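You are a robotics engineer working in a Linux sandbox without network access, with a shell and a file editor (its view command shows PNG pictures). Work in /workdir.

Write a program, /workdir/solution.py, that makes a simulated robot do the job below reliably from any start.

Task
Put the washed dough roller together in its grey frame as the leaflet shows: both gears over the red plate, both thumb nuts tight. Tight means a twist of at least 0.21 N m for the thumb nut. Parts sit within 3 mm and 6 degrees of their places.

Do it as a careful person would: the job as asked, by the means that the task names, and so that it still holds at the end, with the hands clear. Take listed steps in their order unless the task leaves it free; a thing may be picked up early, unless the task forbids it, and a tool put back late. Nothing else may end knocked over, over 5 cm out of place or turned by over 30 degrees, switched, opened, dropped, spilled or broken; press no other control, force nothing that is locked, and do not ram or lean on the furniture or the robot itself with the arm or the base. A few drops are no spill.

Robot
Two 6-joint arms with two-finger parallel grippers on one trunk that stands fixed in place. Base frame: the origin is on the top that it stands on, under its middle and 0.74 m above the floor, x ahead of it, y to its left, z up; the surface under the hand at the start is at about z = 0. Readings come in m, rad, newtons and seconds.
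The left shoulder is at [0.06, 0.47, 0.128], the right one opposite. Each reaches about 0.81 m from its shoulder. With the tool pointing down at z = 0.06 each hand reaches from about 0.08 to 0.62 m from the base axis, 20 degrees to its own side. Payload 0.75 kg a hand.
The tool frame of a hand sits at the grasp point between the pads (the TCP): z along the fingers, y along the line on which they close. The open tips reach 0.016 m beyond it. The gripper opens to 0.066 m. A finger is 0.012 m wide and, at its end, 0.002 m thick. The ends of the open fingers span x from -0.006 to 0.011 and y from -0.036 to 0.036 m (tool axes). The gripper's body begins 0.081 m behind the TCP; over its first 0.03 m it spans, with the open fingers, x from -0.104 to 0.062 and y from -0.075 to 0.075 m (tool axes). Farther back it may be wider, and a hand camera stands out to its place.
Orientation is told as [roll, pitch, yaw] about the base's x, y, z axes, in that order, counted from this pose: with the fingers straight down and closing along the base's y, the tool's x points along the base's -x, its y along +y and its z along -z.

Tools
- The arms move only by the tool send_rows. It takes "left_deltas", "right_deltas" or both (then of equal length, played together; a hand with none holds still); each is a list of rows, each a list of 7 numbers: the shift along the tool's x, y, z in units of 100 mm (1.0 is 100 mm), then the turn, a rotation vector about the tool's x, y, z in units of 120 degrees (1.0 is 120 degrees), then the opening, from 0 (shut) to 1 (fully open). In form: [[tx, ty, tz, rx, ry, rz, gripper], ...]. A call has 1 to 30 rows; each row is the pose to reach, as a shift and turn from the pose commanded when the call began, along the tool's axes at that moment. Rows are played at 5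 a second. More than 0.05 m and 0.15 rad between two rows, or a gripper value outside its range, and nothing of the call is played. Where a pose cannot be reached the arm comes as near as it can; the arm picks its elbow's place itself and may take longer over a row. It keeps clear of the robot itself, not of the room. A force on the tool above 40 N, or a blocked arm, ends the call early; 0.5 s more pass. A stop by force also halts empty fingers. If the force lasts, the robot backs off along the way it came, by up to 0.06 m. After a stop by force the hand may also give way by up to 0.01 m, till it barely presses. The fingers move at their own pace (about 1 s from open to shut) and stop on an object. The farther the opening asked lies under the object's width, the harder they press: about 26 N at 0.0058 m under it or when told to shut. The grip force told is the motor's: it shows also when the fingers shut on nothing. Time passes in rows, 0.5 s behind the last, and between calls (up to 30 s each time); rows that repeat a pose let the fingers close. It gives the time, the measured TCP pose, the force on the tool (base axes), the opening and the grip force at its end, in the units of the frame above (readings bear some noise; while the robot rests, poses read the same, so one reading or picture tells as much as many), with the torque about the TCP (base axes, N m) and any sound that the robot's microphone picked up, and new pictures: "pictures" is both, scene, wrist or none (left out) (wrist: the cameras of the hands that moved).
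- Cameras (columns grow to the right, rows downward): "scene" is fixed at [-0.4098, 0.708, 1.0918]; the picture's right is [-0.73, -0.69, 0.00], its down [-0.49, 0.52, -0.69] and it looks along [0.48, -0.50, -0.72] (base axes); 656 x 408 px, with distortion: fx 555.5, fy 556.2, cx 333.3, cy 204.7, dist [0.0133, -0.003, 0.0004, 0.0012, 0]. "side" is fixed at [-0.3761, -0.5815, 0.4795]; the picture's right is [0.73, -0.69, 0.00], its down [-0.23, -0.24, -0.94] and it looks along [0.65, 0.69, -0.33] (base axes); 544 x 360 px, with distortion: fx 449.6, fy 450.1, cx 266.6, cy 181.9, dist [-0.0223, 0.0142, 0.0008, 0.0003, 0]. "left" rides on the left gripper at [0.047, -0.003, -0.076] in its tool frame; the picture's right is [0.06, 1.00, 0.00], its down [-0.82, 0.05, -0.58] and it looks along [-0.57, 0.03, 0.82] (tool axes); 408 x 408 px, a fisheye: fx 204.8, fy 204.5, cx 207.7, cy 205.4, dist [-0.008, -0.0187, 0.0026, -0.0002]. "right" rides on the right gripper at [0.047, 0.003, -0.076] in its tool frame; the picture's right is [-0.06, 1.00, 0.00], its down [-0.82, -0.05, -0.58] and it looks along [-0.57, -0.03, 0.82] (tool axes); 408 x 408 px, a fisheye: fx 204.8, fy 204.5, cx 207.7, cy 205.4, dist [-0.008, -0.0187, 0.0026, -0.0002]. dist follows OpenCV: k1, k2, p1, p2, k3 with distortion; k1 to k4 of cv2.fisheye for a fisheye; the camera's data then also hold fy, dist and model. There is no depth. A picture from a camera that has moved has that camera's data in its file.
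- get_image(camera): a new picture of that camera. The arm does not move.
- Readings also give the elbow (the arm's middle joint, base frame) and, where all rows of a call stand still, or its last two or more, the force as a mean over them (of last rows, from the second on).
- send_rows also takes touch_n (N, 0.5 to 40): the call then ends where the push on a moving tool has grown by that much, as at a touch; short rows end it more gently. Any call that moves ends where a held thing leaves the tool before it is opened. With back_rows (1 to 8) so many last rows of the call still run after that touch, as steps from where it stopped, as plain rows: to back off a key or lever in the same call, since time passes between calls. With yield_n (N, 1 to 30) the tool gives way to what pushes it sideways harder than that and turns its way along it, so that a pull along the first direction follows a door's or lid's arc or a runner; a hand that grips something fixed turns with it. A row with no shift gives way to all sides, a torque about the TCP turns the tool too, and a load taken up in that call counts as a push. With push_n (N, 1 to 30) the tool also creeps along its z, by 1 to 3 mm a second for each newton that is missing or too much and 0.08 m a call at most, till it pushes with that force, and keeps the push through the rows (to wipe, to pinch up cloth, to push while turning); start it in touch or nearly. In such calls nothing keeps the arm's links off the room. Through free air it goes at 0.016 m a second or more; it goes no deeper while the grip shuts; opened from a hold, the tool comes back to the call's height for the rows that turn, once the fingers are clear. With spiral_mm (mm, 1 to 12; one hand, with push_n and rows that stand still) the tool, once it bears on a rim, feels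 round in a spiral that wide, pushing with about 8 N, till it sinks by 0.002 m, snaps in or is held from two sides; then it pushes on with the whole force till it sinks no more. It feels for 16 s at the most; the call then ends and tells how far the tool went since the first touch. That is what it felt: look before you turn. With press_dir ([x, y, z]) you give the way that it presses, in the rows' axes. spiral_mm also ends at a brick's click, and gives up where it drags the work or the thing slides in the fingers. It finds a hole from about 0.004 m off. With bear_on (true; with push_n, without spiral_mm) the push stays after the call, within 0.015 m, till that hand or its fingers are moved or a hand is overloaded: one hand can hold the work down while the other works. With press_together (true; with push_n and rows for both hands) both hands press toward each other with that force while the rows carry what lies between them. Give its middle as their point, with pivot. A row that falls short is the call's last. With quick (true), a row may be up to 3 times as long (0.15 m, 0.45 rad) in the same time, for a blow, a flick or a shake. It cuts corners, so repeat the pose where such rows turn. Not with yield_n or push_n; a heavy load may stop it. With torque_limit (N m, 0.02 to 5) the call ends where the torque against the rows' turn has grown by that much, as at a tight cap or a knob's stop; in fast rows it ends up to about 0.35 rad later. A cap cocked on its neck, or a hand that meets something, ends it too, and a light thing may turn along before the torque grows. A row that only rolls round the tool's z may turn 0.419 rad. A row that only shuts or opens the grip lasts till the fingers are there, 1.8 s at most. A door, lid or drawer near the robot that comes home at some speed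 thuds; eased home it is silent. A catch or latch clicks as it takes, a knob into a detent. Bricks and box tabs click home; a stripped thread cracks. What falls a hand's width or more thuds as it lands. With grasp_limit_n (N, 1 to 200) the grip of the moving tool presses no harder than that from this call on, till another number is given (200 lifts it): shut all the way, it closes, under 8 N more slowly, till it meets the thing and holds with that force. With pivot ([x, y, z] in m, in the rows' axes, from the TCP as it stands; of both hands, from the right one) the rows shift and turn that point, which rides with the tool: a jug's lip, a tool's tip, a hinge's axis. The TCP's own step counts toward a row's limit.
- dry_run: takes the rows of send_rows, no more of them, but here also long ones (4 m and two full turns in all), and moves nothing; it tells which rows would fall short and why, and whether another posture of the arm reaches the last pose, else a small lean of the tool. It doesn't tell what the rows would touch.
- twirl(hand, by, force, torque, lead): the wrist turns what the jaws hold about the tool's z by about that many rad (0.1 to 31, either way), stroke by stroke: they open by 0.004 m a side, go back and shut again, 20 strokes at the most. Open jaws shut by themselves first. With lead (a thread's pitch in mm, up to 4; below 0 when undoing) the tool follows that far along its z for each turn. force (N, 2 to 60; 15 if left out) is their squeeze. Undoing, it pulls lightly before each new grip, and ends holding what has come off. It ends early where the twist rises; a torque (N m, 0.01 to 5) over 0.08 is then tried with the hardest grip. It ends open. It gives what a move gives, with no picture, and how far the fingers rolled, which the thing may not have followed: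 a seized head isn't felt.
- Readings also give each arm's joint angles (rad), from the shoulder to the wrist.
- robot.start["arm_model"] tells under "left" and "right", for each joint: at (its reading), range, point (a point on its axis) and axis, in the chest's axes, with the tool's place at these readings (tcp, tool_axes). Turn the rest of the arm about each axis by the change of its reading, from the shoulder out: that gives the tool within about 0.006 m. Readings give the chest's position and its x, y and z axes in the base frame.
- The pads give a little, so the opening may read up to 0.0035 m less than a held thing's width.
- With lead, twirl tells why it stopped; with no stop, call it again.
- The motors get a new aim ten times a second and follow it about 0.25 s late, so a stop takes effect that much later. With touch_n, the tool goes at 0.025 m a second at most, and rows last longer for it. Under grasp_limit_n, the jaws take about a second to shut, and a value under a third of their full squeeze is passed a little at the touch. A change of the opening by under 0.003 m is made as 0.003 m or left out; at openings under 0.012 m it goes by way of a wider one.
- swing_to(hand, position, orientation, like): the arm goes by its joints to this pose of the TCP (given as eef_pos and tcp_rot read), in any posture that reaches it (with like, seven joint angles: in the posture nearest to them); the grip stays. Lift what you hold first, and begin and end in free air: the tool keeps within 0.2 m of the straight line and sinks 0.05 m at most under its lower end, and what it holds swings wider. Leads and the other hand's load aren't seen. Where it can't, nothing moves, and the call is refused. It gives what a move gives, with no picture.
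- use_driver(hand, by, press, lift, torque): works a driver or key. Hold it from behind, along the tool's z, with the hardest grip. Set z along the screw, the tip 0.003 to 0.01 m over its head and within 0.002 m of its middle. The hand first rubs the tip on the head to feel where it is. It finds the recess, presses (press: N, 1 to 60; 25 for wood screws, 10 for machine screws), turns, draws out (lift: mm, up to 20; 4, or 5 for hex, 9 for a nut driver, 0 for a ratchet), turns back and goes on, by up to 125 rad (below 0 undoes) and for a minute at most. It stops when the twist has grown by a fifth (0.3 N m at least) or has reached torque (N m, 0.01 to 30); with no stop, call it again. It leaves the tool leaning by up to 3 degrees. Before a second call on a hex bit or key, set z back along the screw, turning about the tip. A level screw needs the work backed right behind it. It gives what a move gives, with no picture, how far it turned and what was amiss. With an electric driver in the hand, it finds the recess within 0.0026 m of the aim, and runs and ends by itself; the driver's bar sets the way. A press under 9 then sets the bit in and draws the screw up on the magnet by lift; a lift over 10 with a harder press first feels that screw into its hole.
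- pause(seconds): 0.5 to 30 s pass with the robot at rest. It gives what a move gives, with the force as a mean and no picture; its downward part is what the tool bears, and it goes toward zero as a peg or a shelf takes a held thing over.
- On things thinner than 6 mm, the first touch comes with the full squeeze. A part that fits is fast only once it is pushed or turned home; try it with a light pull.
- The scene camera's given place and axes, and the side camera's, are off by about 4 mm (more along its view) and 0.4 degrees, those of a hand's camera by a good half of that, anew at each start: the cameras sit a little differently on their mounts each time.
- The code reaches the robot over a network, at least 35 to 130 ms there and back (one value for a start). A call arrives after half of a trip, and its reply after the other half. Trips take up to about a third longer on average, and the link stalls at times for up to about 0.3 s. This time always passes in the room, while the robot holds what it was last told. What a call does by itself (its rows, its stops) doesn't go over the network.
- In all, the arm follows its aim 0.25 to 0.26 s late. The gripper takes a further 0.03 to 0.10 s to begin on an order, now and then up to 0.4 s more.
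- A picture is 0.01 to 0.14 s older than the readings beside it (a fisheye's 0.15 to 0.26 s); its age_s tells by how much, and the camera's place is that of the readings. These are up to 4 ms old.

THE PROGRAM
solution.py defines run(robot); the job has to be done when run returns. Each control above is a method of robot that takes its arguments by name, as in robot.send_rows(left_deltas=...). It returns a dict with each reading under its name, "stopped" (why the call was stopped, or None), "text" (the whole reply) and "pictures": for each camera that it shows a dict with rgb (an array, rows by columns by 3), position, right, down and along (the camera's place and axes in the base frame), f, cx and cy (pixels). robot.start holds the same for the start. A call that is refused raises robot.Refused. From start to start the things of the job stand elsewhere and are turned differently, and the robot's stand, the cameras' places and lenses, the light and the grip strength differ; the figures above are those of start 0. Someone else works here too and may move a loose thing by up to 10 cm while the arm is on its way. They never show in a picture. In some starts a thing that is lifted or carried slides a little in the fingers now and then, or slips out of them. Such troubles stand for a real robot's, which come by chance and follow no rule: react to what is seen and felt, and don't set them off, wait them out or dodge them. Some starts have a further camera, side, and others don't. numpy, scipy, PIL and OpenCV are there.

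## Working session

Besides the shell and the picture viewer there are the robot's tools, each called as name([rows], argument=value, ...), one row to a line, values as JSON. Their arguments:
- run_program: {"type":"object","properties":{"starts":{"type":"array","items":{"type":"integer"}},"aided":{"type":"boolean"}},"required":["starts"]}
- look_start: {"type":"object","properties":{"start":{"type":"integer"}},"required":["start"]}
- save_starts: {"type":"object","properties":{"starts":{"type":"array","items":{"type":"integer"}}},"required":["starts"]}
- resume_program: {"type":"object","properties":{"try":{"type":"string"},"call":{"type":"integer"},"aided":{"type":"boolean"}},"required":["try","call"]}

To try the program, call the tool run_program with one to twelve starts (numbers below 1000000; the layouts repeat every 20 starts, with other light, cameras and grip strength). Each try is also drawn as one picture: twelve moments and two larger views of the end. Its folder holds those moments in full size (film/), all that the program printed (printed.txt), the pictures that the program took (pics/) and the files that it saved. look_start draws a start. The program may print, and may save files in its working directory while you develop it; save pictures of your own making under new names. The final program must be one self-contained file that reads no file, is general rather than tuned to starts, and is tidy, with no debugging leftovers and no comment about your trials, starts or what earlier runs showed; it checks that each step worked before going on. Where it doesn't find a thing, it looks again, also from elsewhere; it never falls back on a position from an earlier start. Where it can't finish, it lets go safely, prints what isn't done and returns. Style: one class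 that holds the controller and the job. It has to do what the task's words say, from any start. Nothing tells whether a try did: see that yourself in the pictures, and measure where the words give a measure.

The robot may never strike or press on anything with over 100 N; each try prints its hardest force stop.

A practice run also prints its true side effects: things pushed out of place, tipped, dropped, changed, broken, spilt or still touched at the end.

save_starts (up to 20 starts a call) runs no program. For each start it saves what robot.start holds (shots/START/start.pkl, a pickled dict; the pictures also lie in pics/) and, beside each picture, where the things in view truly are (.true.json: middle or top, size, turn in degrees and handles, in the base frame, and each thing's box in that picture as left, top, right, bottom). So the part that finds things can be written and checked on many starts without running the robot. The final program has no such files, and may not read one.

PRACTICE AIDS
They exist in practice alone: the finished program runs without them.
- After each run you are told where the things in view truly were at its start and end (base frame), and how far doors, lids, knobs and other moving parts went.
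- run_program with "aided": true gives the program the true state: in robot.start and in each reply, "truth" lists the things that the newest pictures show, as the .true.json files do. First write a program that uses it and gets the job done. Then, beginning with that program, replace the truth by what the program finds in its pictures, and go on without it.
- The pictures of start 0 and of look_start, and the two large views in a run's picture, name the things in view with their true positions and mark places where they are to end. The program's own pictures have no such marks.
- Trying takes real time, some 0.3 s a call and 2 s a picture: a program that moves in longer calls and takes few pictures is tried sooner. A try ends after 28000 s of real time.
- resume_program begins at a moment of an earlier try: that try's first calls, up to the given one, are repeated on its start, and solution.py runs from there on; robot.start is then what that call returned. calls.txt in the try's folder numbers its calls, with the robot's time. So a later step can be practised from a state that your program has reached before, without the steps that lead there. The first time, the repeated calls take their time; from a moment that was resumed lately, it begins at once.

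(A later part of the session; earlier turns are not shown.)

```bash
cd /workdir && cat src/h_act.py
```

```text
    # ------------------------------------------------------------ picking up and putting down

    def see_held(self, arm, view, hiders):
        """Measures how the part lies in the hand. It may slide, but a seating grasp keeps it square to the pads."""
        kind, pinch = arm.part.kind, arm.tool @ rigid(PINCH)
        pose, slack = arm.tool @ arm.held, HELD_SLACK
        if arm.grasp.seats:
            squaring = rigid(rotvec=np.cross((arm.held @ arm.grasp.tool)[:3, 1], Y))
            pose, slack = about(pinch, squaring) @ pose, SQUARE_SLACK
        found = match(view, kind, pose, slack, hiders, pinch, spreads=(3, 2.5, 2, 1.5, 1.2, 1, 0.8, 0.8))
        slides = [about(pinch, rigid([x * MM, 0, z * MM], Y * tilt * DEG)) @ pose
                  for x in range(-15, 16, 3) for z in range(-3, 16, 3) for tilt in range(-36, 37, 6)]
        unslid = found
        for count, (_, guess, _) in enumerate(rank(view, kind.shape, slides, hiders, blur=2, alike=True)[:20]):
            if count == 3 and found is unslid and found.quality > 0.65:
                break
            other = match(view, kind, guess, slack, hiders, pinch, spreads=(4, 3, 2, 1.5, 1.2, 1, 0.8, 0.8))
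            if other.quality > max(found.quality, unslid.quality + 0.04):
                found = other
        found.motion = found.pose @ inverse(pose)  #D
        log('  held', round(found.quality, 2), round(found.filled, 2), round(found.shown, 2), twist(inverse(pinch) @ found.motion @ pinch) / ([MM] * 3 + [DEG] * 3), 'w', arm.width / MM)  #D
        snap('held', view, [(kind.shape, found.pose)])  #D
        if found.quality > 0.45:
            arm.held = inverse(arm.tool) @ found.pose
        return found.quality > 0.45

    def creep(self, arm, goal):
        """Goes straight to a pose in short steps, and gives up where the hand is held back."""
        start, count = arm.tool, int(norm((goal - arm.tool)[:3, 3]) / 0.01) + 1
        for k in range(count):
            pose = between(start, goal, (k + 1) / count)
            if not self.line(arm, pose, free=False) or norm(self.miss(arm, pose, PINCH)[:3]) > 6 * MM:
                return False
        return True

    def come_in(self, arm, goal, path, tight):
        """Brings the open hand to a grasp by a path of shifts. Tells whether it got there."""
        slack, over = [1.5 * MM] * 2 + [1.2 * MM] + [1.5 * DEG] * 3, rigid(0.8 * path[-1] + 0.2 * path[-2]) @ goal
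        if self.line(arm, over):
            if tight:
                slack = np.multiply(slack, 0.6)
                self.settle(arm, over, PINCH, slack)
            if all((self.creep if tight else self.line)(arm, rigid(shift) @ goal) for shift in path[-2::-1]):
                self.settle(arm, goal, PINCH, slack, 5, free=not tight)
        return norm(self.miss(arm, goal, PINCH)[:3]) < 5 * MM

    def grip(self, part, way, pose, path):
        """Comes in on a part at a pose and shuts the jaws on it. Tells whether they hold it."""
        arm, grasp = way.arm, way.grasp
        goal = pose @ way.alike @ grasp.tool
        arm.grip = min(1.0, (grasp.width + way.room) / FULL_OPENING)
        if self.come_in(arm, goal, path, part.aloft or way.room < JAW_ROOM / 2):
            self.set_jaws(arm, 0)
            log('  gripped', arm.width / MM, self.miss(arm, goal, PINCH) / ([MM] * 3 + [DEG] * 3))  #D
            if 0.5 * grasp.width < arm.width and -6 * MM < arm.width - grasp.width < (3 + 3 * part.aloft) * MM:
                self.unlist(part)
                shift = (inverse(arm.tool) @ goal)[:3, 3] * [1, 0, 1]
                arm.part, arm.grasp, arm.held = part, grasp, rigid(shift) @ inverse(grasp.tool)
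                return True
            self.set_jaws(arm, max(arm.width, grasp.width) + way.room)
        log('! no grip', self.miss(arm, goal, PINCH) / ([MM] * 3 + [DEG] * 3))  #D
        self.balked.append(goal)
        self.back_out(arm, path, free=False)
        return False

    def back_out(self, arm, path, free=True):
        start = arm.tool
        for shift in path[1:]:
            self.line(arm, rigid(shift) @ start, free=free)

    def close_look(self, part, way):
        """Goes over a part and tells its pose as seen from there; None if the grasp doesn't suit it any more."""
        arm, opening = way.arm, min(way.grasp.width + way.room, FULL_OPENING)
        arm.grip = 1.0
        for _ in range(3):
            expected = part.pose
            self.travel(arm, rigid(way.path[-1]) @ expected @ way.alike @ way.grasp.tool)
            if part.aloft:
                return self.frame_in(self.look(arm), self.scenery()) @ inverse(self.frame) @ part.pose
            pose = self.notice(self.look(arm), 0.26, part)
            log('  close look', round(part.score, 2), twist(inverse(expected) @ part.pose) / ([MM] * 3 + [DEG] * 3), 'z', pose is not None and round((pose - part.pose)[2, 3] / MM, 1))  #D
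            tool = part.pose @ way.alike @ way.grasp.tool
            if pose is None or strain(arm, tool) + crowding(tool, opening, self.obstacles(part)) == np.inf:
                return None
            if norm((pose - expected)[:3, 3]) < 5 * MM:
                break
        return pose

    def lift(self, arm, way):
        """Lifts the part that was just gripped. One that is caught in the frame is let go again."""
        start = arm.tool
        if not arm.part.aloft:
            self.back_out(arm, way.path)
        elif not all(self.creep(arm, rigid(shift) @ start) for shift in way.path):
            log('! caught')  #D
            self.line(arm, start, free=False)
            self.let_go(arm, way.room, way.path)
        return arm.part is not None

    def pick_up(self, part, way):
        """Grips a part and lifts it. One that slides to the fingertips is put back."""
        arm, pose = way.arm, self.close_look(part, way)
        if pose is None or not self.grip(part, way, pose, way.path) or not self.lift(arm, way):
            if part.aloft:
                self.unlist(part)
            elif pose is not None or not self.all_seen(part.kind):
                self.look_again(arm, part)
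            return False
        self.see_held(arm, self.look(arm), self.scenery())
        if (arm.held @ way.grasp.tool)[2, 3] > 6 * MM and stands_free(part):
            log('! put back')  #D
            self.set_down(arm, part.pose @ way.alike)
            return False
        return True

    def let_go(self, arm, room, path):
        """Opens the jaws a little and draws the hand away."""
        part, arm.part = arm.part, None
        self.set_jaws(arm, arm.width + room + 2 * MM)
        self.back_out(arm, path)
        return part

    def set_down(self, arm, pose):
        """Stands the held part on the table."""
        self.travel(arm, raised(pose @ inverse(arm.held), LOOK_HEIGHT))
        self.see_held(arm, self.look(arm), self.scenery())
        goal = pose @ inverse(arm.held)
        self.line(arm, raised(goal, 8 * MM))
        self.line(arm, raised(goal, -5 * MM), 3 * MM, free=False)
        log('  set down', self.miss(arm, goal, PINCH) / ([MM] * 3 + [DEG] * 3))  #D
        if self.height(arm, goal) > 8 * MM:
            self.barred.append((arm.part.kind.body, pose))
            self.line(arm, raised(arm.tool, LOOK_HEIGHT))
            return self.put_aside(arm)
        part = arm.part
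        part.pose, part.span, part.aloft = arm.tool @ arm.held, 0.3, False
        path = self.way_out(part, arm.tool, arm.width + JAW_ROOM, LOOK_HEIGHT, self.obstacles(), False)
        self.let_go(arm, JAW_ROOM, path or straight_up())
        part.pose = pose
        if part.kind.handwheel is not None or pose[2, 2] < 0.9:
            self.tumbled.add(part.kind.name)
        return self.loose.append(part)

    def can_set_down(self, arm, pose, most=np.inf):
        tool = pose @ inverse(arm.held)
        return strain(arm, raised(tool, LOOK_HEIGHT)) + crowding(tool, arm.width + JAW_ROOM, self.obstacles()) < most

    def put_aside(self, arm):
        """Stands the held part on any free spot that the hand can reach as it holds it."""
        kind = arm.part.kind
        for poses in itertools.islice(self.free_spots(arm.part, kind.rests), 30):
            for pose in (pose @ alike for pose in poses for alike in kind.alike):
                if self.can_set_down(arm, pose, 15):
                    return self.set_down(arm, pose)
        raise RuntimeError('there is no room to put the %s down' % kind.name)

    # ------------------------------------------------------------ setting in

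    def frame_in(self, view, hiders):
        """The frame's pose as a picture shows it."""
        found = self.fit_frame(view, self.frame, [thing for thing in hiders if thing[0] is not FRAME])
        log('  frame', round(found.quality, 2), round(found.shown, 2), twist(inverse(self.frame) @ found.pose) / ([MM] * 3 + [DEG] * 3))  #D
        return found.pose if found.quality > 0.45 else self.frame

    def aim_at_seat(self, arm, seat):
        """The tool pose that seats the held part, from one picture of both the part and the frame."""
        view = self.look(arm)
        self.see_held(arm, view, self.fixtures())
        frame = self.frame_in(view, self.scenery() + [(arm.part.kind.body, arm.tool @ arm.held)])
        snap('seat', view, [(FRAME, frame), (arm.part.kind.shape, arm.tool @ arm.held)], self.scenery())  #D
        return frame @ seat @ inverse(arm.held)

    def height(self, arm, goal):
        """How far the held part is above its seat."""
        return -self.miss(arm, goal, arm.held[:3, 3])[2]

    def can_seat(self, arm, seat):
        """Whether the hand can take the part to its seat the way that the part now lies in it."""
        part, goal = arm.part, self.frame @ seat @ inverse(arm.held)
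        lowest = raised(goal, part.way.drop + 2 * MM)
        cost = strain(arm, lowest) + strain(arm, raised(goal, part.kind.entry + 6 * MM))
        return cost + crowding(lowest, arm.width + 4 * MM, self.fixtures() + self.bounds()) < np.inf

    def enter(self, arm, seat):
        """Brings the held part into the mouth of its seat. Returns the seating tool pose, or None."""
        kind = arm.part.kind
        for offset in OFFERS:
            goal = self.aim_at_seat(arm, seat)
            offered = rigid(self.frame[:3, :2] @ offset * MM) @ goal
            above = raised(offered, kind.entry + 4 * MM)
            if not self.can_seat(arm, seat) or not self.line(arm, above):
                break
            self.settle(arm, above, arm.held[:3, 3], [0.6 * MM] * 2 + [2 * MM] + [DEG] * 2 + [0.5 * DEG])
            if norm(self.miss(arm, above, arm.held[:3, 3])[:2]) > 4 * MM:
                break
            self.line(arm, raised(offered, max(kind.entry - 12 * MM, -2 * MM)), 3 * MM, free=False)
            log('  entered', self.miss(arm, goal, arm.held[:3, 3]) / ([MM] * 3 + [DEG] * 3), 'entry', kind.entry / MM)  #D
            if self.height(arm, goal) < (kind.entry - 5 * MM if kind.handwheel is None else kind.entry + 2 * MM):
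                return goal
            self.line(arm, raised(goal, kind.entry + 12 * MM), free=False)
        return None

    def press(self, arm, goal, shift):
        """Presses the held part down and sweeps it along the rollers. Returns how far along it has got."""
        def along():
            return -self.miss(arm, goal, arm.held[:3, 3])[:3] @ self.frame[:3, 0]

        sweep = np.linspace(along(), shift, int(abs(shift - along()) / MM) + 2)
        self.follow(arm, [joints_for(arm, rigid(self.frame[:3, 0] * way) @ raised(goal, -3 * MM), arm.q[5])
                          for way in sweep], free=False)
        log('  pressed', round(shift / MM, 1), self.miss(arm, goal, arm.held[:3, 3]) / ([MM] * 3 + [DEG] * 3), 'F', self.frame[:3, 0] @ arm.force)  #D
        return along()

    def bed_roller(self, arm, goal):
        """Sweeps the held roller until it is caught between its blocks, and eases it to the middle of its play."""
        ends, way = [], -1
        while len(ends) < 3 or len(ends) < 7 and abs(ends[-1] - ends[-2]) > 3.4 * MM:
            for reach in (3.5, 5, 7):
                end = self.press(arm, goal, way * reach * MM)
                if abs(self.frame[:3, 0] @ arm.force) > 28:
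                    break
            ends.append(end)
            way = -way
        middle, level = np.mean(ends[-2:]), raised(goal, self.height(arm, goal) + 1.5 * MM)
        for lead in np.arange(-0.5, 6, 0.5) * MM:
            if way * (self.press(arm, level, middle + way * lead) - middle) > -0.3 * MM:
                break

    def lower(self, arm, goal, seat, drop):
        """Takes the held part down its guides, a block leaning away from the roller's collar."""
        outward = np.sign(seat[0, 3])
        if arm.part.kind.entry > 0.02:
            lean = rigid(self.frame[:3, 0] * outward * 1.5 * MM)
            self.line(arm, lean @ raised(goal, max(drop, 9 * MM)), 8 * MM, free=False)
        for shift in (1.5 * outward, 3, -3) * (not drop):
            self.press(arm, goal, shift * MM)
            if self.height(arm, goal) < 1.6 * MM:
                break

    def wind_back(self, arm, goal):
        """Lets go of the nut, rolls the wrist back to its limit and grips the nut again."""
        goal = goal @ turn(Z, JOINT_LOW[5] - joints_for(arm, goal)[5])
        self.set_jaws(arm, arm.grasp.width + JAW_ROOM)
        astray = norm(self.miss(arm, goal, np.zeros(3))[:2]) > 3 * MM or arm.tool[:3, 2] @ goal[:3, 2] < np.cos(3 * DEG)
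        if astray:
            self.line(arm, raised(arm.tool, 20 * MM), free=False)
            self.line(arm, raised(goal, 20 * MM) @ turn(Z, arm.q[5] - JOINT_LOW[5]))
        self.send(arm, [arm.aim + (JOINT_LOW[5] - arm.aim[5]) * ROLL], 0.4)
        if astray:
            self.line(arm, goal)
        self.settle(arm, goal, np.zeros(3), [0.8 * MM] * 2 + [1.3 * MM] + [DEG] * 2 + [5 * DEG], 4)
        self.set_jaws(arm, 0)

    def screw_down(self, arm, goal):
        """Runs the held nut down its stud stroke by stroke, and notes the twist that it took."""
        nut, height = arm.part, self.height(arm, goal)
        arm.part, nut.twist, rise, strained = None, 0.0, 0.0, 0.0
        slide = arm.held @ arm.grasp.tool
        goal, arm.held = goal @ slide, inverse(arm.grasp.tool)
        if norm(slide[:2, 3]) > 1.5 * MM or angle_of(slide) > 3 * DEG:
            self.wind_back(arm, raised(goal, height))
        while nut.twist < TWIST and strained < 3 and height > -5 * MM:
            if arm.aim[5] > JOINT_HIGH[5] - 0.01 or arm.width < 0.7 * arm.grasp.width or not arm.aim_known:
                self.wind_back(arm, raised(goal, max(height, 0)))
            step = min(JOINT_HIGH[5] - arm.aim[5], 0.06 if rise > 0.05 else 0.3 if height < 3.5 * MM else 1.5)
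            if not self.send(arm, [arm.aim + step * ROLL], 0.3) or arm.width < 0.7 * arm.grasp.width:
                strained += 1
                continue
            height -= step * nut.kind.pitch / (2 * np.pi)
            rise = arm.torque - np.median(arm.idle_torques or arm.torque)
            if rise < 0.05:
                arm.idle_torques.append(arm.torque)
            else: log('  rise', round(rise, 3), 'h', round(height / MM, 2), 'w', arm.width / MM, 'q', round(arm.q[5], 2))  #D
            nut.twist, strained = max(nut.twist, rise), strained + step * (rise > 0.12)
        log('  screwed', round(nut.twist, 3), 'base', round(np.median(arm.idle_torques), 3), 'h', round(height / MM, 2), 'strained', round(strained, 2))  #D
        arm.part = nut

    def work_home(self, arm, goal):
        """Takes the part that has entered its seat all the way in. Tells whether it felt like that."""
        part = arm.part
        if part.kind.pitch:
            self.screw_down(arm, goal)
            return True
        if part.kind.handwheel is not None:
            self.bed_roller(arm, goal)
        else:
            self.lower(arm, goal, part.seat, part.way.drop)
        log('  seated', self.miss(arm, goal, arm.held[:3, 3]) / ([MM] * 3 + [DEG] * 3))  #D
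        return self.height(arm, goal) < part.way.drop + 9 * MM

    def leave_seated(self, arm):
        part = self.let_go(arm, arm.part.way.room, straight_up(arm.part.kind.hover - arm.part.way.drop))
        part.pose = self.frame @ part.seat
        self.seated.append(part)

    def rework(self, part, offset):
        """Grips a part again where it sits in the frame, and works it home once more."""
        way, arm = part.way, part.way.arm
        log('! rework', part.kind.name)  #D
        if offset[2, 3] >= way.drop - 3 * MM:
            self.travel(arm, raised(part.pose @ way.alike @ way.grasp.tool, part.kind.hover))
            seat = self.frame_in(self.look(arm), self.scenery()) @ part.seat
            if self.grip(part, way, seat @ offset, straight_up(part.kind.hover - offset[2, 3])):
                self.work_home(arm, seat @ way.alike @ inverse(arm.held))
                self.leave_seated(arm)

    def measure_seated(self, part):
        """The offset of a part from its seat, as up to three views show it; None if it isn't near there."""
        kind, seat, hiders, offsets = part.kind, self.frame @ part.seat, self.scenery(part), []
        for view in self.views_of(part, 3, (-15, 0, 15, 30)):
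            ranking = rank(view, kind.shape, [raised(seat, z * MM) for z in range(2, 40, 2)], hiders, alike=True)
            found = best_match(view, kind, [seat] + [pose for _, pose, _ in ranking[:2]], SEATED_SLACK, hiders)
            log('  check', kind.name, round(found.quality, 2), round(found.filled, 2), round(found.score, 2), round(found.shown, 2), twist(inverse(seat) @ found.pose) / ([MM] * 3 + [DEG] * 3))  #D
            snap('check', view, [(kind.shape, found.pose)], hiders)  #D
            if found.score > 0.4 and found.quality > 0.55:
                offsets.append(twist(inverse(seat) @ found.pose))
                if is_home(offsets[-1], 0.75):
                    return offsets[-1]
        return np.median(offsets, 0) if offsets else None

    def confirm(self, part):
        """Sees that a part is home. If reworking doesn't get it there, it counts as loose again."""
        for attempt in range(3):
            offset = self.measure_seated(part)
            if offset is None:
                self.tumbled.add(part.kind.name)
                log('! absent', part.kind.name)  #D
                return self.unlist(part)
            if is_home(offset) and (not part.kind.pitch or part.twist > TIGHT + TWIST_DOUBT):
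                return None
            rollers = [other for other in self.seated if other.kind.handwheel is not None]
            if attempt == 0 and rollers and part.kind is STEPS[2 * len(rollers)] and 3 * MM < offset[2] < 8 * MM:
                self.rework(rollers[-1], np.eye(4))
            elif attempt < 2:
                self.rework(part, rigid(offset[:3], offset[3:]))
        log('! not home', part.kind.name)  #D
        if part.kind.pitch:
            raise RuntimeError('a thumb nut would not tighten in its place')
        self.unlist(part)
        part.pose, part.span, part.aloft = part.pose @ rigid(offset[:3], offset[3:]), 0.0, True
        return self.loose.append(part)

    def set_in(self, arm, plan):
        """Brings the held part into its seat, lets go and checks it."""
        part, seat, goal = arm.part, plan.seat @ plan.place.alike, None
        part.seat, part.way = plan.seat, plan.place
        if self.can_seat(arm, seat):
            self.travel(arm, raised(self.frame @ seat @ inverse(arm.held), part.kind.hover))
            checkpoint(self, 'set_in', plan)  #D
            if part.kind.handwheel is not None:
                self.line(arm, raised(self.aim_at_seat(arm, seat), part.kind.entry + 12 * MM))
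            goal = self.enter(arm, seat)
        if goal is not None:
            if self.work_home(arm, goal):
                self.leave_seated(arm)
                return self.confirm(part)
            self.line(arm, raised(goal, part.kind.hover), free=False)
        log('! put aside', goal is None, self.can_seat(arm, seat))  #D
        return self.put_aside(arm)

    # ------------------------------------------------------------ the job

    def move(self, plan):
        """Carries out one planned move."""
        arm = plan.pick.arm
        if not self.pick_up(plan.part, plan.pick):
            return
        if plan.spot is None:
            self.set_in(arm, plan)
        elif self.can_set_down(arm, plan.spot @ plan.place.alike):
            self.set_down(arm, plan.spot @ plan.place.alike)
        else:
            self.put_aside(arm)

    def follow_slip(self):
        """Finds the part that has slipped out of a hand."""
        arm = next(arm for arm in self.arms if arm.part)
        kind = arm.part.kind
        print('The %s slipped out of the fingers.' % kind.name)
        log('SLIP', kind.name, (arm.tool @ arm.held)[:3, 3] / MM)  #D
        checkpoint(self, 'slip', None)  #D
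        self.tumbled.add(kind.name)
        arm.part, arm.grip, self.shaken, self.inspected = None, 1.0, True, []
        self.line(arm, raised(arm.tool, 0.02))
        self.notice(self.look(arm))
        if not self.all_seen(kind, SURE_MATCH):
            self.search(kind)

    def review(self):
        """Checks again the seated parts that a knock could have shifted: the chutes and the topmost ones."""
        names, self.shaken = [CHUTE.name] + [part.kind.name for part in self.seated[-1:]], False
        for part in [part for part in self.seated if part.kind.name in names and not part.kind.pitch]:
            self.confirm(part)

    def advance(self, kind):
        """Makes the next move with a part of a kind, after searching for one if need be."""
        checkpoint(self, 'plan', None)  #D
        for search in range(3):
            plan = self.plan(kind)
            if plan:
                return self.move(plan)
            if search < 2:
                self.search(kind)
                self.tumbled.add(kind.name)
            if not self.wanting(kind):
                return None
        raise RuntimeError('no %s was found that a hand can take' % kind.name)

    def to_do(self):
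        return [kind for kind in STEPS if self.wanting(kind)]

    def assemble(self):
        for _ in range(MOST_MOVES):
            try:
                cleared = all(map(self.all_seen, self.to_do()[:1])) and not any(part.aloft for part in self.loose)
                if cleared and (self.shaken or not self.to_do()):
                    self.review()
                if not self.to_do():
                    return
                self.advance(self.to_do()[0])
            except InterruptedError:
                self.follow_slip()
        raise RuntimeError('the parts would not go in')

    def withdraw(self):
        """Puts down whatever is still held and takes both hands away."""
        for arm in self.arms:
            if arm.part:
                with suppress(RuntimeError, InterruptedError, self.robot.Refused):
                    self.put_aside(arm)
            with suppress(RuntimeError, self.robot.Refused):
                arm.part, arm.grip = None, 1.0
                self.park(arm)

    def run(self):
        try:
            self.survey()
            self.assemble()
            twists = ' and '.join('%.2f' % part.twist for part in self.seated if part.kind.pitch)
            print('Done. The thumb nuts took %s N m.' % twists)
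        except (RuntimeError, ValueError, self.robot.Refused) as error:
            print('Not done: %s. Still to set in: %s.' % (error, ', '.join(kind.name for kind in self.to_do())))
            log('GIVE UP', traceback.format_exc()[-600:])  #D
        self.withdraw()


def run(robot):
    Assembler(robot).run()
```

```bash
cd /workdir && cat src/g_plan.py && cat dev/devtail.py && grep -n "GOOD_MATCH\|SURE_MATCH" src/e_job.py src/d_arms.py
```

```text
    # ------------------------------------------------------------ planning

    def choices(self, kind, allowed=lambda grasp: True):
        return {(arm.name, index): Bunch(arm=arm, grasp=grasp)
                for arm in self.arms for index, grasp in enumerate(kind.grasps) if allowed(grasp)}

    def misgivings(self, tool):
        """A cost for each grip that has failed at about this tool pose."""
        return 20 * sum(norm((tool - other)[:3, 3]) < 0.02 and angle_of(inverse(tool) @ other) < 25 * DEG
                        for other in self.balked)

    def ways_to_hold(self, kind, pose, things, among, rise=LOOK_HEIGHT, drops=(0.0,)):
        """For each choice of arm and grasp that suits a part at a pose: its cost, the part's turn and its drop."""
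        ways = {}
        for key, choice in among.items():
            arm, grasp = choice.arm, choice.grasp
            for count, alike in enumerate(kind.alike):
                tool = pose @ alike @ grasp.tool
                if tool[2, 2] > -np.cos(61 * DEG):
                    continue
                cost = (max(strain(arm, tool), strain(arm, raised(tool, rise))) + kind.lean_cost * count
                        + 5 * (1 + tool[2, 2]) + self.misgivings(tool))
                for drop, room in itertools.product(drops, (JAW_ROOM, JAW_ROOM / 2)):
                    least = ways[key].cost if key in ways else np.inf
                    total = cost + drop / (4 * MM) + 3 * (room < JAW_ROOM)
                    if total < least:
                        total += crowding(raised(tool, drop), min(grasp.width + room, FULL_OPENING), things)
                    if total < least:
                        ways[key] = Bunch(arm=arm, grasp=grasp, cost=total, alike=alike, drop=drop, room=room)
        return ways

    def ways_to_seat(self, kind, seat):
        return self.ways_to_hold(kind, self.frame @ seat, self.fixtures() + self.bounds(),
                                 self.choices(kind, lambda grasp: grasp.seats), kind.hover, kind.drops)

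    def way_out(self, part, tool, opening, rise, things, carried):
        """Shifts by which a hand at a part gets out and up, aside first if need be; None if there is no way."""
        hand, skin = apply(tool, hand_points(opening)), apply(part.pose, part.kind.skin)
        checks = [(hand, things + [(part.kind.body, part.pose)], 0.5 * MM)]
        checks += [(skin, things, min(clearance(skin, things), 0) - 1.5 * MM)] * carried
        asides = [-tool[:3, 2]] + [unit(side * self.frame[:3, k] + Z / 4) for side in (1, -1) for k in (0, 1)]
        for step in [Z * 5 * MM] + [aside * length for length in (0.012, 0.03, 0.06) for aside in asides]:
            corners = [0 * Z, step, step + Z * max(rise - step[2], 0)]
            shifts = np.vstack([np.linspace(a, b, int(norm(b - a) / 0.008) + 2) for a, b in zip(corners, corners[1:])])
            if all(clearance(points + shift, others, 2 * MM) > least
                   for shift in shifts for points, others, least in checks):
                return corners[1:] if norm(step) < 6 * MM else [unit(step) * 5 * MM] + corners[1:]
        return None

    def rate_pinch(self, part, tool, opening, things):
        """A way to take a part with the tool at a pose, costed by all that speaks against it; None if it is none."""
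        kind, local = part.kind, inverse(part.pose) @ tool
        met = bite(kind, local, opening) if 0.013 < opening <= FULL_OPENING else None
        if met is None:
            return None
        arm = min(self.arms, key=lambda arm: strain(arm, tool))
        gap = min(clearance(apply(tool, hand_points(opening)), things, 3 * MM), apply(tool, PINCH)[2] - 3 * MM)
        lever = norm((apply(tool, PINCH) - middle_of(part))[:2]) * (0.1 + kind.mass)
        cost = (25 + met.flaw + (0.15 * abs(met.middle) + 0.6 * lever - 3 * gap) / MM
                + (strain(arm, tool) + self.misgivings(tool)) / 5)
        centred = local @ rigid(Y * met.middle)
        return Bunch(arm=arm, grasp=Bunch(tool=centred, width=met.width, cost=0.0, seats=False), cost=cost,
                     tool=tool, gap=gap, alike=local @ inverse(centred), room=opening - met.width)

    def improvise(self, part, things):
        """Ways to take a part that lies awkwardly, found by climbing from random pinches on its top."""
        random, skin, ways = self.random, apply(part.pose, part.kind.skin), []
        things = things + [(part.kind.body, part.pose)]
        for point in random.choice(skin[skin[:, 2] > np.percentile(skin[:, 2], 35)], 15000):
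            tool = (hand_pose(point - Z * 4 * MM, random.uniform(0, 2 * np.pi))
                    @ rigid(rotvec=random.normal(0, (0.15, 0.4, 0))) @ rigid(-PINCH))
            met = bite(part.kind, inverse(part.pose) @ tool, random.uniform(0.013, 0.1))
            if met and met.flaw < random.uniform(1, 8):
                ways.append(self.rate_pinch(part, tool @ rigid(Y * met.middle), met.width + 10 * MM, things))
        for size in np.geomspace(1, 0.2, 14):
            ways = sorted(filter(None, ways), key=lambda way: way.cost)[:int(60 * size)]
            for k in list(range(len(ways))) * 12:
                step = random.normal(0, size, 7) * [2 * MM, MM, MM, 3 * DEG, 3 * DEG, 3 * DEG, 1.5 * MM]
                way = self.rate_pinch(part, ways[k].tool @ about(rigid(PINCH), rigid(step[:3], step[3:6])),
                                      ways[k].grasp.width + ways[k].room + step[6], things)
                if way and way.cost < ways[k].cost:
                    ways[k] = way
        log('  improvised', [(round(way.cost), round(way.gap / MM, 1), round(way.grasp.width / MM)) for way in ways[:4]])  #D
        return {(way.arm.name, -1 - k): way for k, way in enumerate(ways) if way.gap > 0.6 * MM}

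    def with_way_out(self, part, ways, things):
        """Those of the ways to hold a part by which it can be drawn out, each with its path."""
        for way in ways.values():
            tool, opening = part.pose @ way.alike @ way.grasp.tool, min(way.grasp.width + way.room, FULL_OPENING)
            way.path = self.way_out(part, tool, opening, clear_rise(part), things, True)
            way.cost += strain(way.arm, rigid(way.path[-1]) @ tool) + 2 * (len(way.path) - 2) if way.path else np.inf
        return {key: way for key, way in ways.items() if way.cost < np.inf}

    def ways_to_take(self, part, *without):
        """The ways to hold a loose part where it lies, each with its way out."""
        things = self.obstacles(part, *without)
        ways = self.ways_to_hold(part.kind, part.pose, things, self.choices(part.kind))
        if ways and stands_free(part):
            for way in ways.values():
                way.path = straight_up()
            return ways
        ways = self.with_way_out(part, ways, things)
        if len(ways) < 3:
            ways.update(self.with_way_out(part, self.improvise(part, things), things))
        return ways

    def best_pair(self, picks, places):
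        """The cheapest grasp that serves at both ends of a move."""
        plans = [Bunch(pick=picks[key], place=places[key], spot=None,
                       cost=picks[key].cost + places[key].cost + picks[key].grasp.cost)
                 for key in picks if key in places]
        return min(plans, key=lambda plan: plan.cost, default=None)

    def free_spots(self, part, rests):
        """For places on the table, handiest first, the poses in which a part has room there."""
        things, used = self.obstacles(part) + self.barred, []
        poses = [pose for rest in rests for pose in headings(part.kind, rest, 30)]
        spots = [np.array([x, y, 0]) for x in np.arange(0.1, 0.5, 0.02) for y in np.arange(-0.36, 0.37, 0.02)]
        room = [clearance(spot + cylinder(20, 5, 30) * MM, things, 0.07) for spot in spots]
        remote = [max(norm(spot[:2] - arm.shoulder[:2]) for arm in self.arms) for spot in spots]
        for k in np.argsort(np.subtract(remote, np.multiply(room, 3))):
            if room[k] > 0.012 and all(norm(spots[k] - spot) > 0.05 for spot in used):
                placed = [rigid(spots[k] - apply(pose, part.kind.shape.centre) * [1, 1, 0]) @ pose for pose in poses]
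                placed = [pose for pose in placed if clearance(apply(pose, part.kind.skin[::2]), things) > 0.014]
                if placed:
                    used.append(spots[k])
                    yield placed

    def awkwardness(self, kind, pose, ways):
        """The cost of a pose from which a part can't go to its seat: its slant, and the trouble of righting it."""
        righting = [way.cost + 10 * (1 + way.grasp.tool[2, 2]) for way in ways.values() if from_above(way.grasp)]
        return 30 + 30 * slant(kind, pose) + min(righting + [30]) * (slant(kind, pose) > 0.5)

    def relay(self, part, picks, places):
        """A move to a spot from which the part can go straight to its seat, or where it lies less awkwardly."""
        kind, things, best, awry = part.kind, self.obstacles(part), None, slant(part.kind, part.pose)
        now = np.inf if part.aloft else self.awkwardness(kind, part.pose, picks)
        rests = [rest for rest in kind.rests if part.aloft or slant(kind, rest) < awry + 0.5]
        among = {**picks, **places, **self.choices(kind, lambda grasp: awry > 0.5 and from_above(grasp))}
        for count, poses in enumerate(itertools.islice(self.free_spots(part, rests), 14)):
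            if best and count >= (3 if best.cost < 18 + 30 * awry else 7):
                break
            for pose in poses:
                plan = self.best_pair(picks, self.ways_to_hold(kind, pose, things, picks))
                if plan and (best is None or plan.cost < best.cost):
                    there = self.ways_to_hold(kind, pose, things, among)
                    onward, then = self.best_pair(there, places), self.awkwardness(kind, pose, there)
                    plan.spot, plan.cost = pose, plan.cost + (min(onward.cost, then) if onward else then)
                    if (onward or then < now - 8) and (best is None or plan.cost < best.cost):
                        best = plan
        return best

    def bring_near(self, part, picks):
        """A move to a spot where more grasps suit a part than where it lies."""
        kind, things, every, plans = part.kind, self.obstacles(part), self.choices(part.kind), []
        now = len(self.ways_to_hold(kind, part.pose, things, every))
        for poses in itertools.islice(self.free_spots(part, kind.rests), 8):
            for pose in poses if len(plans) < 12 else ():
                plan = self.best_pair(picks, self.ways_to_hold(kind, pose, things, picks))
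                if plan:
                    plan.spot, plan.gain = pose, len(self.ways_to_hold(kind, pose, things, every)) - now
                    plans += [plan] * (plan.gain > 0)
        return max(plans, key=lambda plan: plan.gain - plan.cost, default=None)

    def make_room(self, part):
        """A move that takes away a neighbour which keeps the hands from a part."""
        for other in sorted(self.loose, key=lambda other: norm(other.pose[:3, 3] - part.pose[:3, 3]))[1:5]:
            if self.ways_to_take(part, other):
                picks = self.ways_to_take(other)
                plan = self.relay(other, picks, picks)
                if plan:
                    plan.part = other
                    log('PLAN room', other.kind.name, other.pose[:3, 3] / MM, 'via', plan.spot[:2, 3] / MM)  #D
                    return plan
        return None

    def plan(self, kind):
        """The next move for a kind of part: straight to a seat if that is easy, else to a better spot."""
        seats = self.free_seats(kind)
        parts = sorted((part for part in self.loose if part.kind is kind), key=lambda part: -part.score)[:len(seats)]
        parts = [part for part in parts if part.aloft] or parts
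        picks, places = [self.ways_to_take(part) for part in parts], [self.ways_to_seat(kind, seat) for seat in seats]
        direct = {(p, s): self.best_pair(picks[p], places[s]) for p in range(len(parts)) for s in range(len(seats))}
        costs = {key: min(plan.cost, 60) if plan else 60 for key, plan in direct.items()}
        for p, s in sorted(costs, key=lambda key: (costs[key] + costs.get((1 - key[0], 1 - key[1]), 0), costs[key])):
            plan = direct[p, s]
            if costs[p, s] > 24 and picks[p]:
                other = self.relay(parts[p], picks[p], places[s])
                if not plan or other and other.cost + 10 < plan.cost:
                    plan = other or self.bring_near(parts[p], picks[p])
            if plan:
                plan.part, plan.seat = parts[p], seats[s]
                log('PLAN', kind.name, plan.pick.arm.name, 'from', parts[p].pose[:3, 3] / MM, 'to', seats[s][:2, 3] / MM, 'via', None if plan.spot is None else (plan.spot[:2, 3] / MM, plan.spot[2, :3]), 'cost %.1f=%.1f+%.1f+%.1f' % (plan.cost, plan.pick.cost, plan.place.cost, plan.pick.grasp.cost), 'tilt', round(np.degrees(np.arccos(min(1, -(parts[p].pose @ plan.pick.alike @ plan.pick.grasp.tool)[2, 2])))), 'drop', plan.place.drop / MM)  #D
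                return plan
        log('NO PLAN', kind.name, len(parts), [len(p) for p in picks], [len(p) for p in places])  #D
        return next(filter(None, (self.make_room(part) for part, ways in zip(parts, picks) if not ways)), None)



# ================================================================ DEV ONLY
import pickle, time, traceback, re, os, sys, ctypes, glob
np.set_printoptions(suppress=True, precision=1, linewidth=200, sign=' ')
for _l in glob.glob(os.path.dirname(np.__file__) + '/../*.libs/*openblas*'):
    for _n in ('scipy_openblas_set_num_threads64_', 'scipy_openblas_set_num_threads', 'openblas_set_num_threads64_', 'openblas_set_num_threads'):
        try: getattr(ctypes.CDLL(_l), _n)(1)
        except Exception: pass
DEV = Bunch(calls=0, notes=[], snaps=[], out=None, pic=None, t0=time.process_time(), truth=None, log=[], npic=0, clock=0)
_SHAPES = {id(FRAME): 'FRAME', id(LEAFLET): 'LEAFLET', id(LEAFLET_STAND): 'LEAFLET_STAND', id(REST): 'REST', id(FOOT): 'FOOT'}
for _i, _k in enumerate(STEPS):
    _SHAPES[id(_k.body)] = f'STEPS[{_i}].body'; _SHAPES[id(_k.shape)] = f'STEPS[{_i}].shape'
def log(*a):
    s = ' '.join(('%.1f' % x) if isinstance(x, float) and abs(x) > 1 else str(x) for x in a)
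    s = re.sub(r'np\.float\d\d\(([^)]*)\)', r'\1', s); s = re.sub(r'(?<=\S)  +', ' ', s).replace('array', '')
    if DEV.out: DEV.out.write(f'{DEV.calls:3d} p{DEV.npic:<3d}{s}\n'); DEV.out.flush()
    else: print(s)
def notes(text): return ' | '.join(l for l in text.split('\n') if not re.match(r'(clock|left_|right_|chest|stops so far|(left|right) joints allow)', l))[:600]
def note(tag, **k): DEV.notes.append(dict(k, tag=tag, call=DEV.calls))
def snap(tag, view, things, hiders=(), back=0):
    enc = lambda L: [(_SHAPES[id(s)], p) for s, p in L]
    DEV.snaps.append(dict(tag=tag, call=DEV.calls, pic=DEV.npic + back, pose=view.pose, fingers=[p for s, p in view.fingers], things=enc(things), hiders=enc(hiders)))
def _ids():
    d = {}
    for i, k in enumerate(STEPS):
        d[id(k)] = f'STEPS[{i}]'
        for j, s in enumerate(k.seats): d[id(s)] = f'STEPS[{i}].seats[{j}]'
    return d
def checkpoint(job, tag, extra):
    if not DEV.out: return
    ids = _ids()
    with open(f'state_{DEV.calls}_{tag}.pkl', 'wb') as f:
        p = pickle.Pickler(f); p.persistent_id = lambda o: ids.get(id(o))
        p.dump(({k: v for k, v in vars(job).items() if k != 'robot'}, tag, extra))
    log('CHECKPOINT', tag, 'cpu %.0f clock %.0f' % (time.process_time() - DEV.t0, DEV.clock))
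def restore(path, robot=None):
    with open(path, 'rb') as f:
        u = pickle.Unpickler(f); u.persistent_load = lambda s: eval(s); state, tag, extra = u.load()
    job = Assembler.__new__(Assembler); job.shaken = False; job.searches = 0; job.balked = []; job.inspected = []; job.random = np.random.default_rng(0); vars(job).update(state); job.robot = robot; job.shrouds = []
    for p in job.loose + job.seated: vars(p).setdefault('aloft', p.span == 0)
    return job, tag, extra
def report_survey(job):
    log('frame', twist(job.frame) * 1e3, 'rms', np.sqrt((job.cal_residual ** 2).mean(1)))
    for a in job.arms: log('errors', a.name, a.errors * 1e3)
    for p in sorted(job.loose, key=lambda p: p.kind.name):
        m = apply(p.pose, p.kind.shape.centre); e = ''
        T = [t for t in DEV.truth.values() if t['name'] == p.kind.name]
        if T: e = min((m - t['centre'] for t in T), key=norm) / MM
        log('  loose', p.kind.name, m / MM, round(p.score, 2), round(p.span, 2), e)
class Proxy:
    def __init__(s, r): s.r = r; s.start = r.start; s.Refused = r.Refused; DEV.truth = {}; s.keep('start', {}, r.start)
    def keep(s, name, k, r):
        for t in r.get('truth') or []: DEV.truth[t['name'], tuple(np.round(t['centre'], 2))] = t
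        DEV.clock = r.get('clock', DEV.clock)
        pics = {c: dict(p, rgb=cv2.imencode('.png', np.asarray(p['rgb']))[1]) for c, p in (r.get('pictures') or {}).items()}
        if name == 'get_image': DEV.npic += 1
        DEV.log.append((name, k, dict(r, pictures=pics)))
        n = notes(r.get('text', ''))
        if n and name not in ('get_image', 'start') and not r.get('stopped') and DEV.out: log('   >', name, n)
    def __getattr__(s, name):
        def call(**k):
            DEV.calls += 1
            r = getattr(s.r, name)(**k); s.keep(name, k, r); return r
        return call
RESUME = None
DROP = 0
ONLY = UNTIL = None
_locate = locate
def locate(views, kind, spot, hiders):
    if DEV.out:
        DEV.notes.append(dict(tag='locate', call=DEV.calls, pic=DEV.npic, n=len(views), kind=STEPS.index(kind) if False else [k is kind for k in STEPS].index(True), spot=spot))
    return _locate(views, kind, spot, hiders)
_to_do = Assembler.to_do
Assembler.to_do = lambda job: [k for k in _to_do(job) if UNTIL is None or any(k is s for s in STEPS[:UNTIL + 1])]
_set_in = Assembler.set_in
def _dropping(job, arm, plan):
    if not hasattr(DEV, 'rng'): DEV.rng = np.random.default_rng(int(abs(job.frame[0, 3]) * 1e7)); DEV.dropped = set()
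    key = arm.part.kind.name, job.wanting(arm.part.kind)
    if DROP and key not in DEV.dropped and (ONLY is None or any(arm.part.kind is STEPS[i] for i in ONLY)):
        DEV.dropped.add(key)
        if DEV.rng.random() < DROP:
            goal = raised(job.frame @ plan.seat @ plan.place.alike @ inverse(arm.held), arm.part.kind.hover)
            path = job.route(arm, joints_for(arm, goal))
            for other in job.arms:
                if other is not arm: job.park(other)
            path = [arm.q] + path; qs = [q for a, b in zip(path, path[1:]) for q in np.linspace(a, b, 20)]
            far = DEV.rng.uniform(0, 0.11)
            k = next(k for k, q in enumerate(qs) if norm((true_tool(arm, q) - goal)[:2, 3]) <= far + 0.001)
            job.follow(arm, qs[5:k:5] + [qs[k]])
            log('! DROP', arm.part.kind.name, apply(inverse(job.frame), (arm.tool @ arm.held)[:3, 3]) / MM)
            part, arm.part = arm.part, None; job.set_jaws(arm, arm.width + 0.02); arm.part = part
            raise InterruptedError('test')
    return _set_in(job, arm, plan)
Assembler.set_in = _dropping
def run(robot):
    DEV.out = open('log.txt', 'w'); robot = Proxy(robot)
    try:
        if RESUME:
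            job, tag, extra = restore(RESUME, robot); DEV.calls = int(os.path.basename(RESUME).split('_')[1]); job.take_reading(robot.start)
            if os.path.exists('/workdir/dev/hook.py') and HOOK:
                exec(open('/workdir/dev/hook.py').read(), globals()); hook(job, tag, extra); return
            pass
            if tag == 'slip': job.follow_slip()
            if tag == 'set_in':
                try: job.set_in(extra.pick.arm, extra)
                except InterruptedError: job.follow_slip()
        else: job = Assembler(robot)
        job.run()
    except Exception:
        log(traceback.format_exc()); print(traceback.format_exc()[-400:])
    finally:
        pickle.dump(dict(log=DEV.log, notes=DEV.notes, snaps=DEV.snaps), open('dev.pkl', 'wb'))
        print('calls', DEV.calls, 'pics', DEV.npic, 'cpu %.0f' % (time.process_time() - DEV.t0))
HOOK = False
src/e_job.py:5:GOOD_MATCH, SURE_MATCH = 0.5, 0.62
```

```bash
cd /workdir && sed -n 1,175p src/e_job.py; cat dev/ed.py; cat dev/sum.py
```

```text
# ---------------------------------------------------------------- the job

GOOD_MATCH, SURE_MATCH = 0.5, 0.62
MOST_MOVES, MOST_SEARCHES = 60, 7
LOOK_HEIGHT = 45 * MM
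JAW_ROOM = 14 * MM
ROLL = np.eye(6)[5]
TIGHT, TWIST, TWIST_DOUBT = 0.21, 0.29, 0.03
# Offsets in millimetres at which a part is offered to its seat, one after the other.
OFFERS = [(0, 0), (0, 0), (0.9, 0), (-0.9, 0), (0, 0.9), (0, -0.9)]
SEATED_SLACK = (0.8 * MM, 0.8 * MM, 2 * MM, 2.5 * DEG, 1.5 * DEG, 1 * DEG)
HELD_SLACK = (1.5 * MM, 0.8 * MM, 1.5 * MM, 1.2 * DEG, 1.5 * DEG, 1.2 * DEG)
SQUARE_SLACK = (1.5 * MM, 0.8 * MM, 1.5 * MM, 0.25 * DEG, 1.3 * DEG, 0.5 * DEG)
# Ways to start or end a journey: how far up, how far away from the frame, and how far the arm leans back.
CLIMBS = [(0, 0, 0), (0.02, 0, 0), (0.04, 0, 0), (0.04, 0.015, 0), (0, 0, 0.15), (0.07, 0, 0), (0.07, 0.03, 0),
          (0.04, 0, 0.2), (0.11, 0, 0), (0.11, 0.04, 0), (0, 0, 0.45), (0.08, 0.03, 0.25), (0.14, 0.04, 0.3)]
# Places from which an arm looks round: x, y toward its own side, z, yaw toward the other side, pitch.
FIRST_LOOKS = [(0.29, 0.09, 0.27, 0, 0), (0.25, 0.13, 0.26, 90, 0), (0.27, 0.09, 0.26, 0, 28)]
LATER_LOOKS = [(0.17, 0.11, 0.23, -30, 0), (0.22, 0.27, 0.19, 75, 10), (0.22, 0.31, 0.22, 0, 0),
               (0.37, 0.27, 0.19, 110, 5), (0.43, 0.32, 0.22, 0, 22), (0.38, 0.11, 0.24, 20, 8)]
OUTER_LOOKS = [(0.42, 0.5, 0.22, 20, 22), (0.33, 0.66, 0.22, -30, 10), (0.33, 0.5, 0.22, -100, 10),
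               (0.1, 0.17, 0.25, 110, 0)]


def is_home(offset, share=1.0):
    """Whether a measured shift and turn from a seat lie safely within a share of what is allowed."""
    return norm(offset[:3]) < share * 2.7 * MM and norm(offset[3:]) < share * 5 * DEG


def middle_of(part):
    return apply(part.pose, part.kind.shape.centre)


def straight_up(rise=LOOK_HEIGHT):
    """A path of shifts away from a grasp."""
    return [Z * 5 * MM, Z * rise]


def clear_rise(part):
    """How far a loose part has to be lifted to come clear."""
    return max(LOOK_HEIGHT, part.aloft * (0.15 - apply(part.pose, part.kind.skin)[:, 2].min()))


def slant(kind, pose):
    """The angle by which a part is out of upright."""
    return min(np.arccos(np.clip((pose @ alike)[2, 2], -1, 1)) for alike in kind.alike)


def stands_free(part):
    return not part.aloft and slant(part.kind, part.pose) < 0.2


def from_above(grasp):
    """Whether a grasp serves to stand its part upright on the table."""
    return grasp.tool[2, 2] < -0.6


def halo(kind, spot):
    """The space that a part may take up whose colour shows at about a spot."""
    reach = norm(kind.shape.corners - kind.patch.centre).max()
    return solid([cylinder(reach / MM + 5, 0, (spot[2] + min(reach, 0.04)) / MM)]), rigid(spot * [1, 1, 0])


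def printed(colour):
    """The piece of the leaflet whose print could be taken for a part of a colour."""
    return LEAFLET_STAND if colour == 'black' else LEAFLET_TOP


def bodies(parts, without):
    return [(part.kind.body, part.pose) for part in parts if not any(part is other for other in without)]


class Assembler:
    """Controls both arms and puts the dough roller together."""

    def __init__(self, robot):
        self.robot = robot
        self.arms = [make_arm(robot.start, name) for name in ('right', 'left')]
        self.frame = self.leaflet = self.rest = None
        self.loose, self.seated, self.sightings, self.barred, self.tumbled = [], [], [], [], set()
        self.shrouds, self.balked, self.inspected, self.shaken, self.searches = [], [], [], False, 0
        self.random = np.random.default_rng(0)
        self.take_reading(robot.start)
        for arm in self.arms:
            arm.aim = arm.q
            self.find_mount(arm, robot.start)

    # ------------------------------------------------------------ talking to the robot

    def take_reading(self, reply):
        for arm in self.arms:
            roll = -arm.outward * reply[arm.name + '_joint angles'][6]
            arm.q = solve_joints(arm, read_tool(reply, arm.name), roll)
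            arm.tool = true_tool(arm, arm.q)
            arm.width, arm.force = reply[arm.name + '_gripper_width'], reply[arm.name + '_ft_force']
            arm.torque = -forward(arm, arm.q)[:3, 2] @ reply[arm.name + '_torque']

    def command(self, arm, name, **arguments):
        """Makes a call that moves an arm, and tells whether it ran to its end."""
        reply = getattr(self.robot, name)(**arguments)
        self.take_reading(reply)
        arm.parked = False
        if reply['stopped'] or 'out of reach' in reply['text']:
            log('STOP', name, notes(reply['text']), 'at', arm.tool[:3, 3] / MM, 'w', arm.width / MM)  #D
            arm.aim, arm.aim_known = arm.q + self.lag(arm, arm.q, np.zeros(6)), False
        if arm.part and arm.width < 0.3 * arm.grasp.width:
            raise InterruptedError('the part has slipped out of the fingers')
        return not reply['stopped']

    def lag(self, arm, q, way):
        return (arm.lag * lag_terms(arm, q, way)).sum(1)

    def send(self, arm, aims, pace=0.14):
        """Plays joint aims as rows, with as many rows between them as the row limits call for."""
        rows, last = [], arm.aim
        for aim in aims:
            count = int(np.abs(aim - last).max() / 3) + 1
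            while True:
                steps = np.linspace(last, aim, count + 1)
                poses = [forward(arm, q) for q in steps]
                moves = np.array([twist(inverse(a) @ b) for a, b in zip(poses, poses[1:])])
                excess = max(norm(moves[:, :3]).max() / 0.035, norm(moves[:, 3:]).max() / pace)
                if excess <= 1:
                    break
                count = int(count * excess) + 1
            rows += list(steps[1:])
            last = aim
        batch = int(3.1 / pace)
        now = (rows + [last])[:batch]
        back, arm.aim = inverse(forward(arm, arm.aim)), now[-1]
        deltas = [[*(twist(back @ forward(arm, q)) / np.repeat([0.1, 120 * DEG], 3)).tolist(), arm.grip] for q in now]
        done = self.command(arm, 'send_rows', **{arm.name + '_deltas': deltas})
        return done and (len(rows) < batch or self.send(arm, rows[batch:], pace))

    def follow(self, arm, path, free=True):
        """Drives the joints along a path, leading each by the lag that it is known to show."""
        self.regain_aim(arm)
        aims, here, way = [], arm.q, np.zeros(6)
        for q in path:
            moving = np.abs(q - here) > 7e-4
            way, here = np.where(moving, np.sign(q - here), way), np.where(moving, q, here)
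            aims.append(here + self.lag(arm, here, way))
        done = self.send(arm, aims)
        note('move', arm=arm.name, aim=arm.aim, q=arm.q, want=here, way=way, free=free, known=arm.aim_known, part=arm.part and arm.part.kind.name, load=lag_terms(arm, arm.q, way)[:, 1], n=len(path))  #D
        if free and arm.aim_known:
            learn_lag(arm, way)
        return done

    def line(self, arm, goal, step=10 * MM, free=True):
        """Moves the tool straight to a true pose."""
        move = twist(inverse(arm.tool) @ goal)
        count = int(max(norm(move[:3]) / step, norm(move[3:]) / 0.1)) + 1
        return self.follow(arm, [joints_for(arm, between(arm.tool, goal, (k + 1) / count), arm.q[5])
                                 for k in range(count)], free)

    def miss(self, arm, goal, point):
        """What the point of the tool lacks of its place at the goal: shift and turn in the base frame."""
        return np.r_[apply(goal, point) - apply(arm.tool, point), twist(goal @ inverse(arm.tool))[3:]]

    def settle(self, arm, goal, point, slack, tries=8, free=True):
        """Nudges single joints until a point of the tool is within the slack of its place at the goal."""
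        for count in range(tries + 1):
            miss = self.miss(arm, goal, point) / slack
            if np.abs(miss).max() < 1 or count == tries:
                break
            slopes = jacobian(arm, arm.q, apply(forward(arm, arm.q), point)) / np.c_[list(slack)]
            step = best_nudge(slopes, miss)
            if not step.any():
                step = best_nudge(slopes, 4 * miss) / 4
            if not self.follow(arm, [arm.q + step], free):
                break
        log('  settle', count, self.miss(arm, goal, point) / ([MM] * 3 + [DEG] * 3))  #D
        return np.abs(miss).max() < 1
def sub(fn,a,b,n=1):
    fn='/workdir/src/'+fn
    s=open(fn).read(); assert s.count(a)>=1,(fn,a); open(fn,'w').write(s.replace(a,b,n))
def cut(fn,a,b):
    s=open('/workdir/src/'+fn).read(); i=s.index(a); return s[i:s.index(b,i+1)]
def swap(fn,a,b,new): sub(fn,cut(fn,a,b),new)
"""short summary of the logs of a run: only the unusual lines"""
import sys,glob,re
import numpy as np
for f in sorted(glob.glob(f'/workdir/runs/{sys.argv[1]}*/log.txt')):
    out=[];last='';started=False
    for l in open(f):
        l=l.rstrip(); b=l[8:].strip(); keep=False
        nums=[float(x) for x in re.findall(r'-?\d+\.\d*(?:e-?\d+)?',b)]
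        if b.startswith('PLAN'): started=True; last=' '.join(b.split()[1:3]); keep='room' in b
        elif re.match(r'SLIP|STOP|NO PLAN|>|Traceback|\w+Error|GIVE|!',b): keep=True
        elif b.startswith('screwed'): keep=nums[0]<.29 or abs(nums[2])>2
        elif b.startswith('check'): keep=nums[2]<.4 or max(map(abs,nums[4:7]))>2.5
        elif b.startswith('unlist'): keep=started
        elif b.startswith('close look'): keep=max(map(abs,nums[1:3]))>7
        elif b.startswith('held'): keep=nums[0]<.6 or max(map(abs,nums[3:6]))>3.5 or max(map(abs,nums[6:9]))>4
        elif b.startswith('entered'): keep=-nums[2]>nums[6]-5 and 'roller' not in last or -nums[2]>4 and 'roller' in last
        elif b.startswith('seated') and 'lower' not in last and 'nut' not in last: keep=abs(nums[2])>(3.5 if 'roller' in last else 2)
        elif b.startswith('frame 0'): keep=0<nums[0]<.55
        if keep and not (out and out[-1][10:50]==l[10:50]) and 'joint 6 at' not in l: out.append(re.sub(r'(\d\.\d\d)\d+',r'\1',l)[:150]+('' if b.startswith('PLAN') else f' <{last}>'))
    print(f.split('/')[-2]); print('\n'.join(out[:int(sys.argv[2]) if len(sys.argv)>2 else 14]))
```

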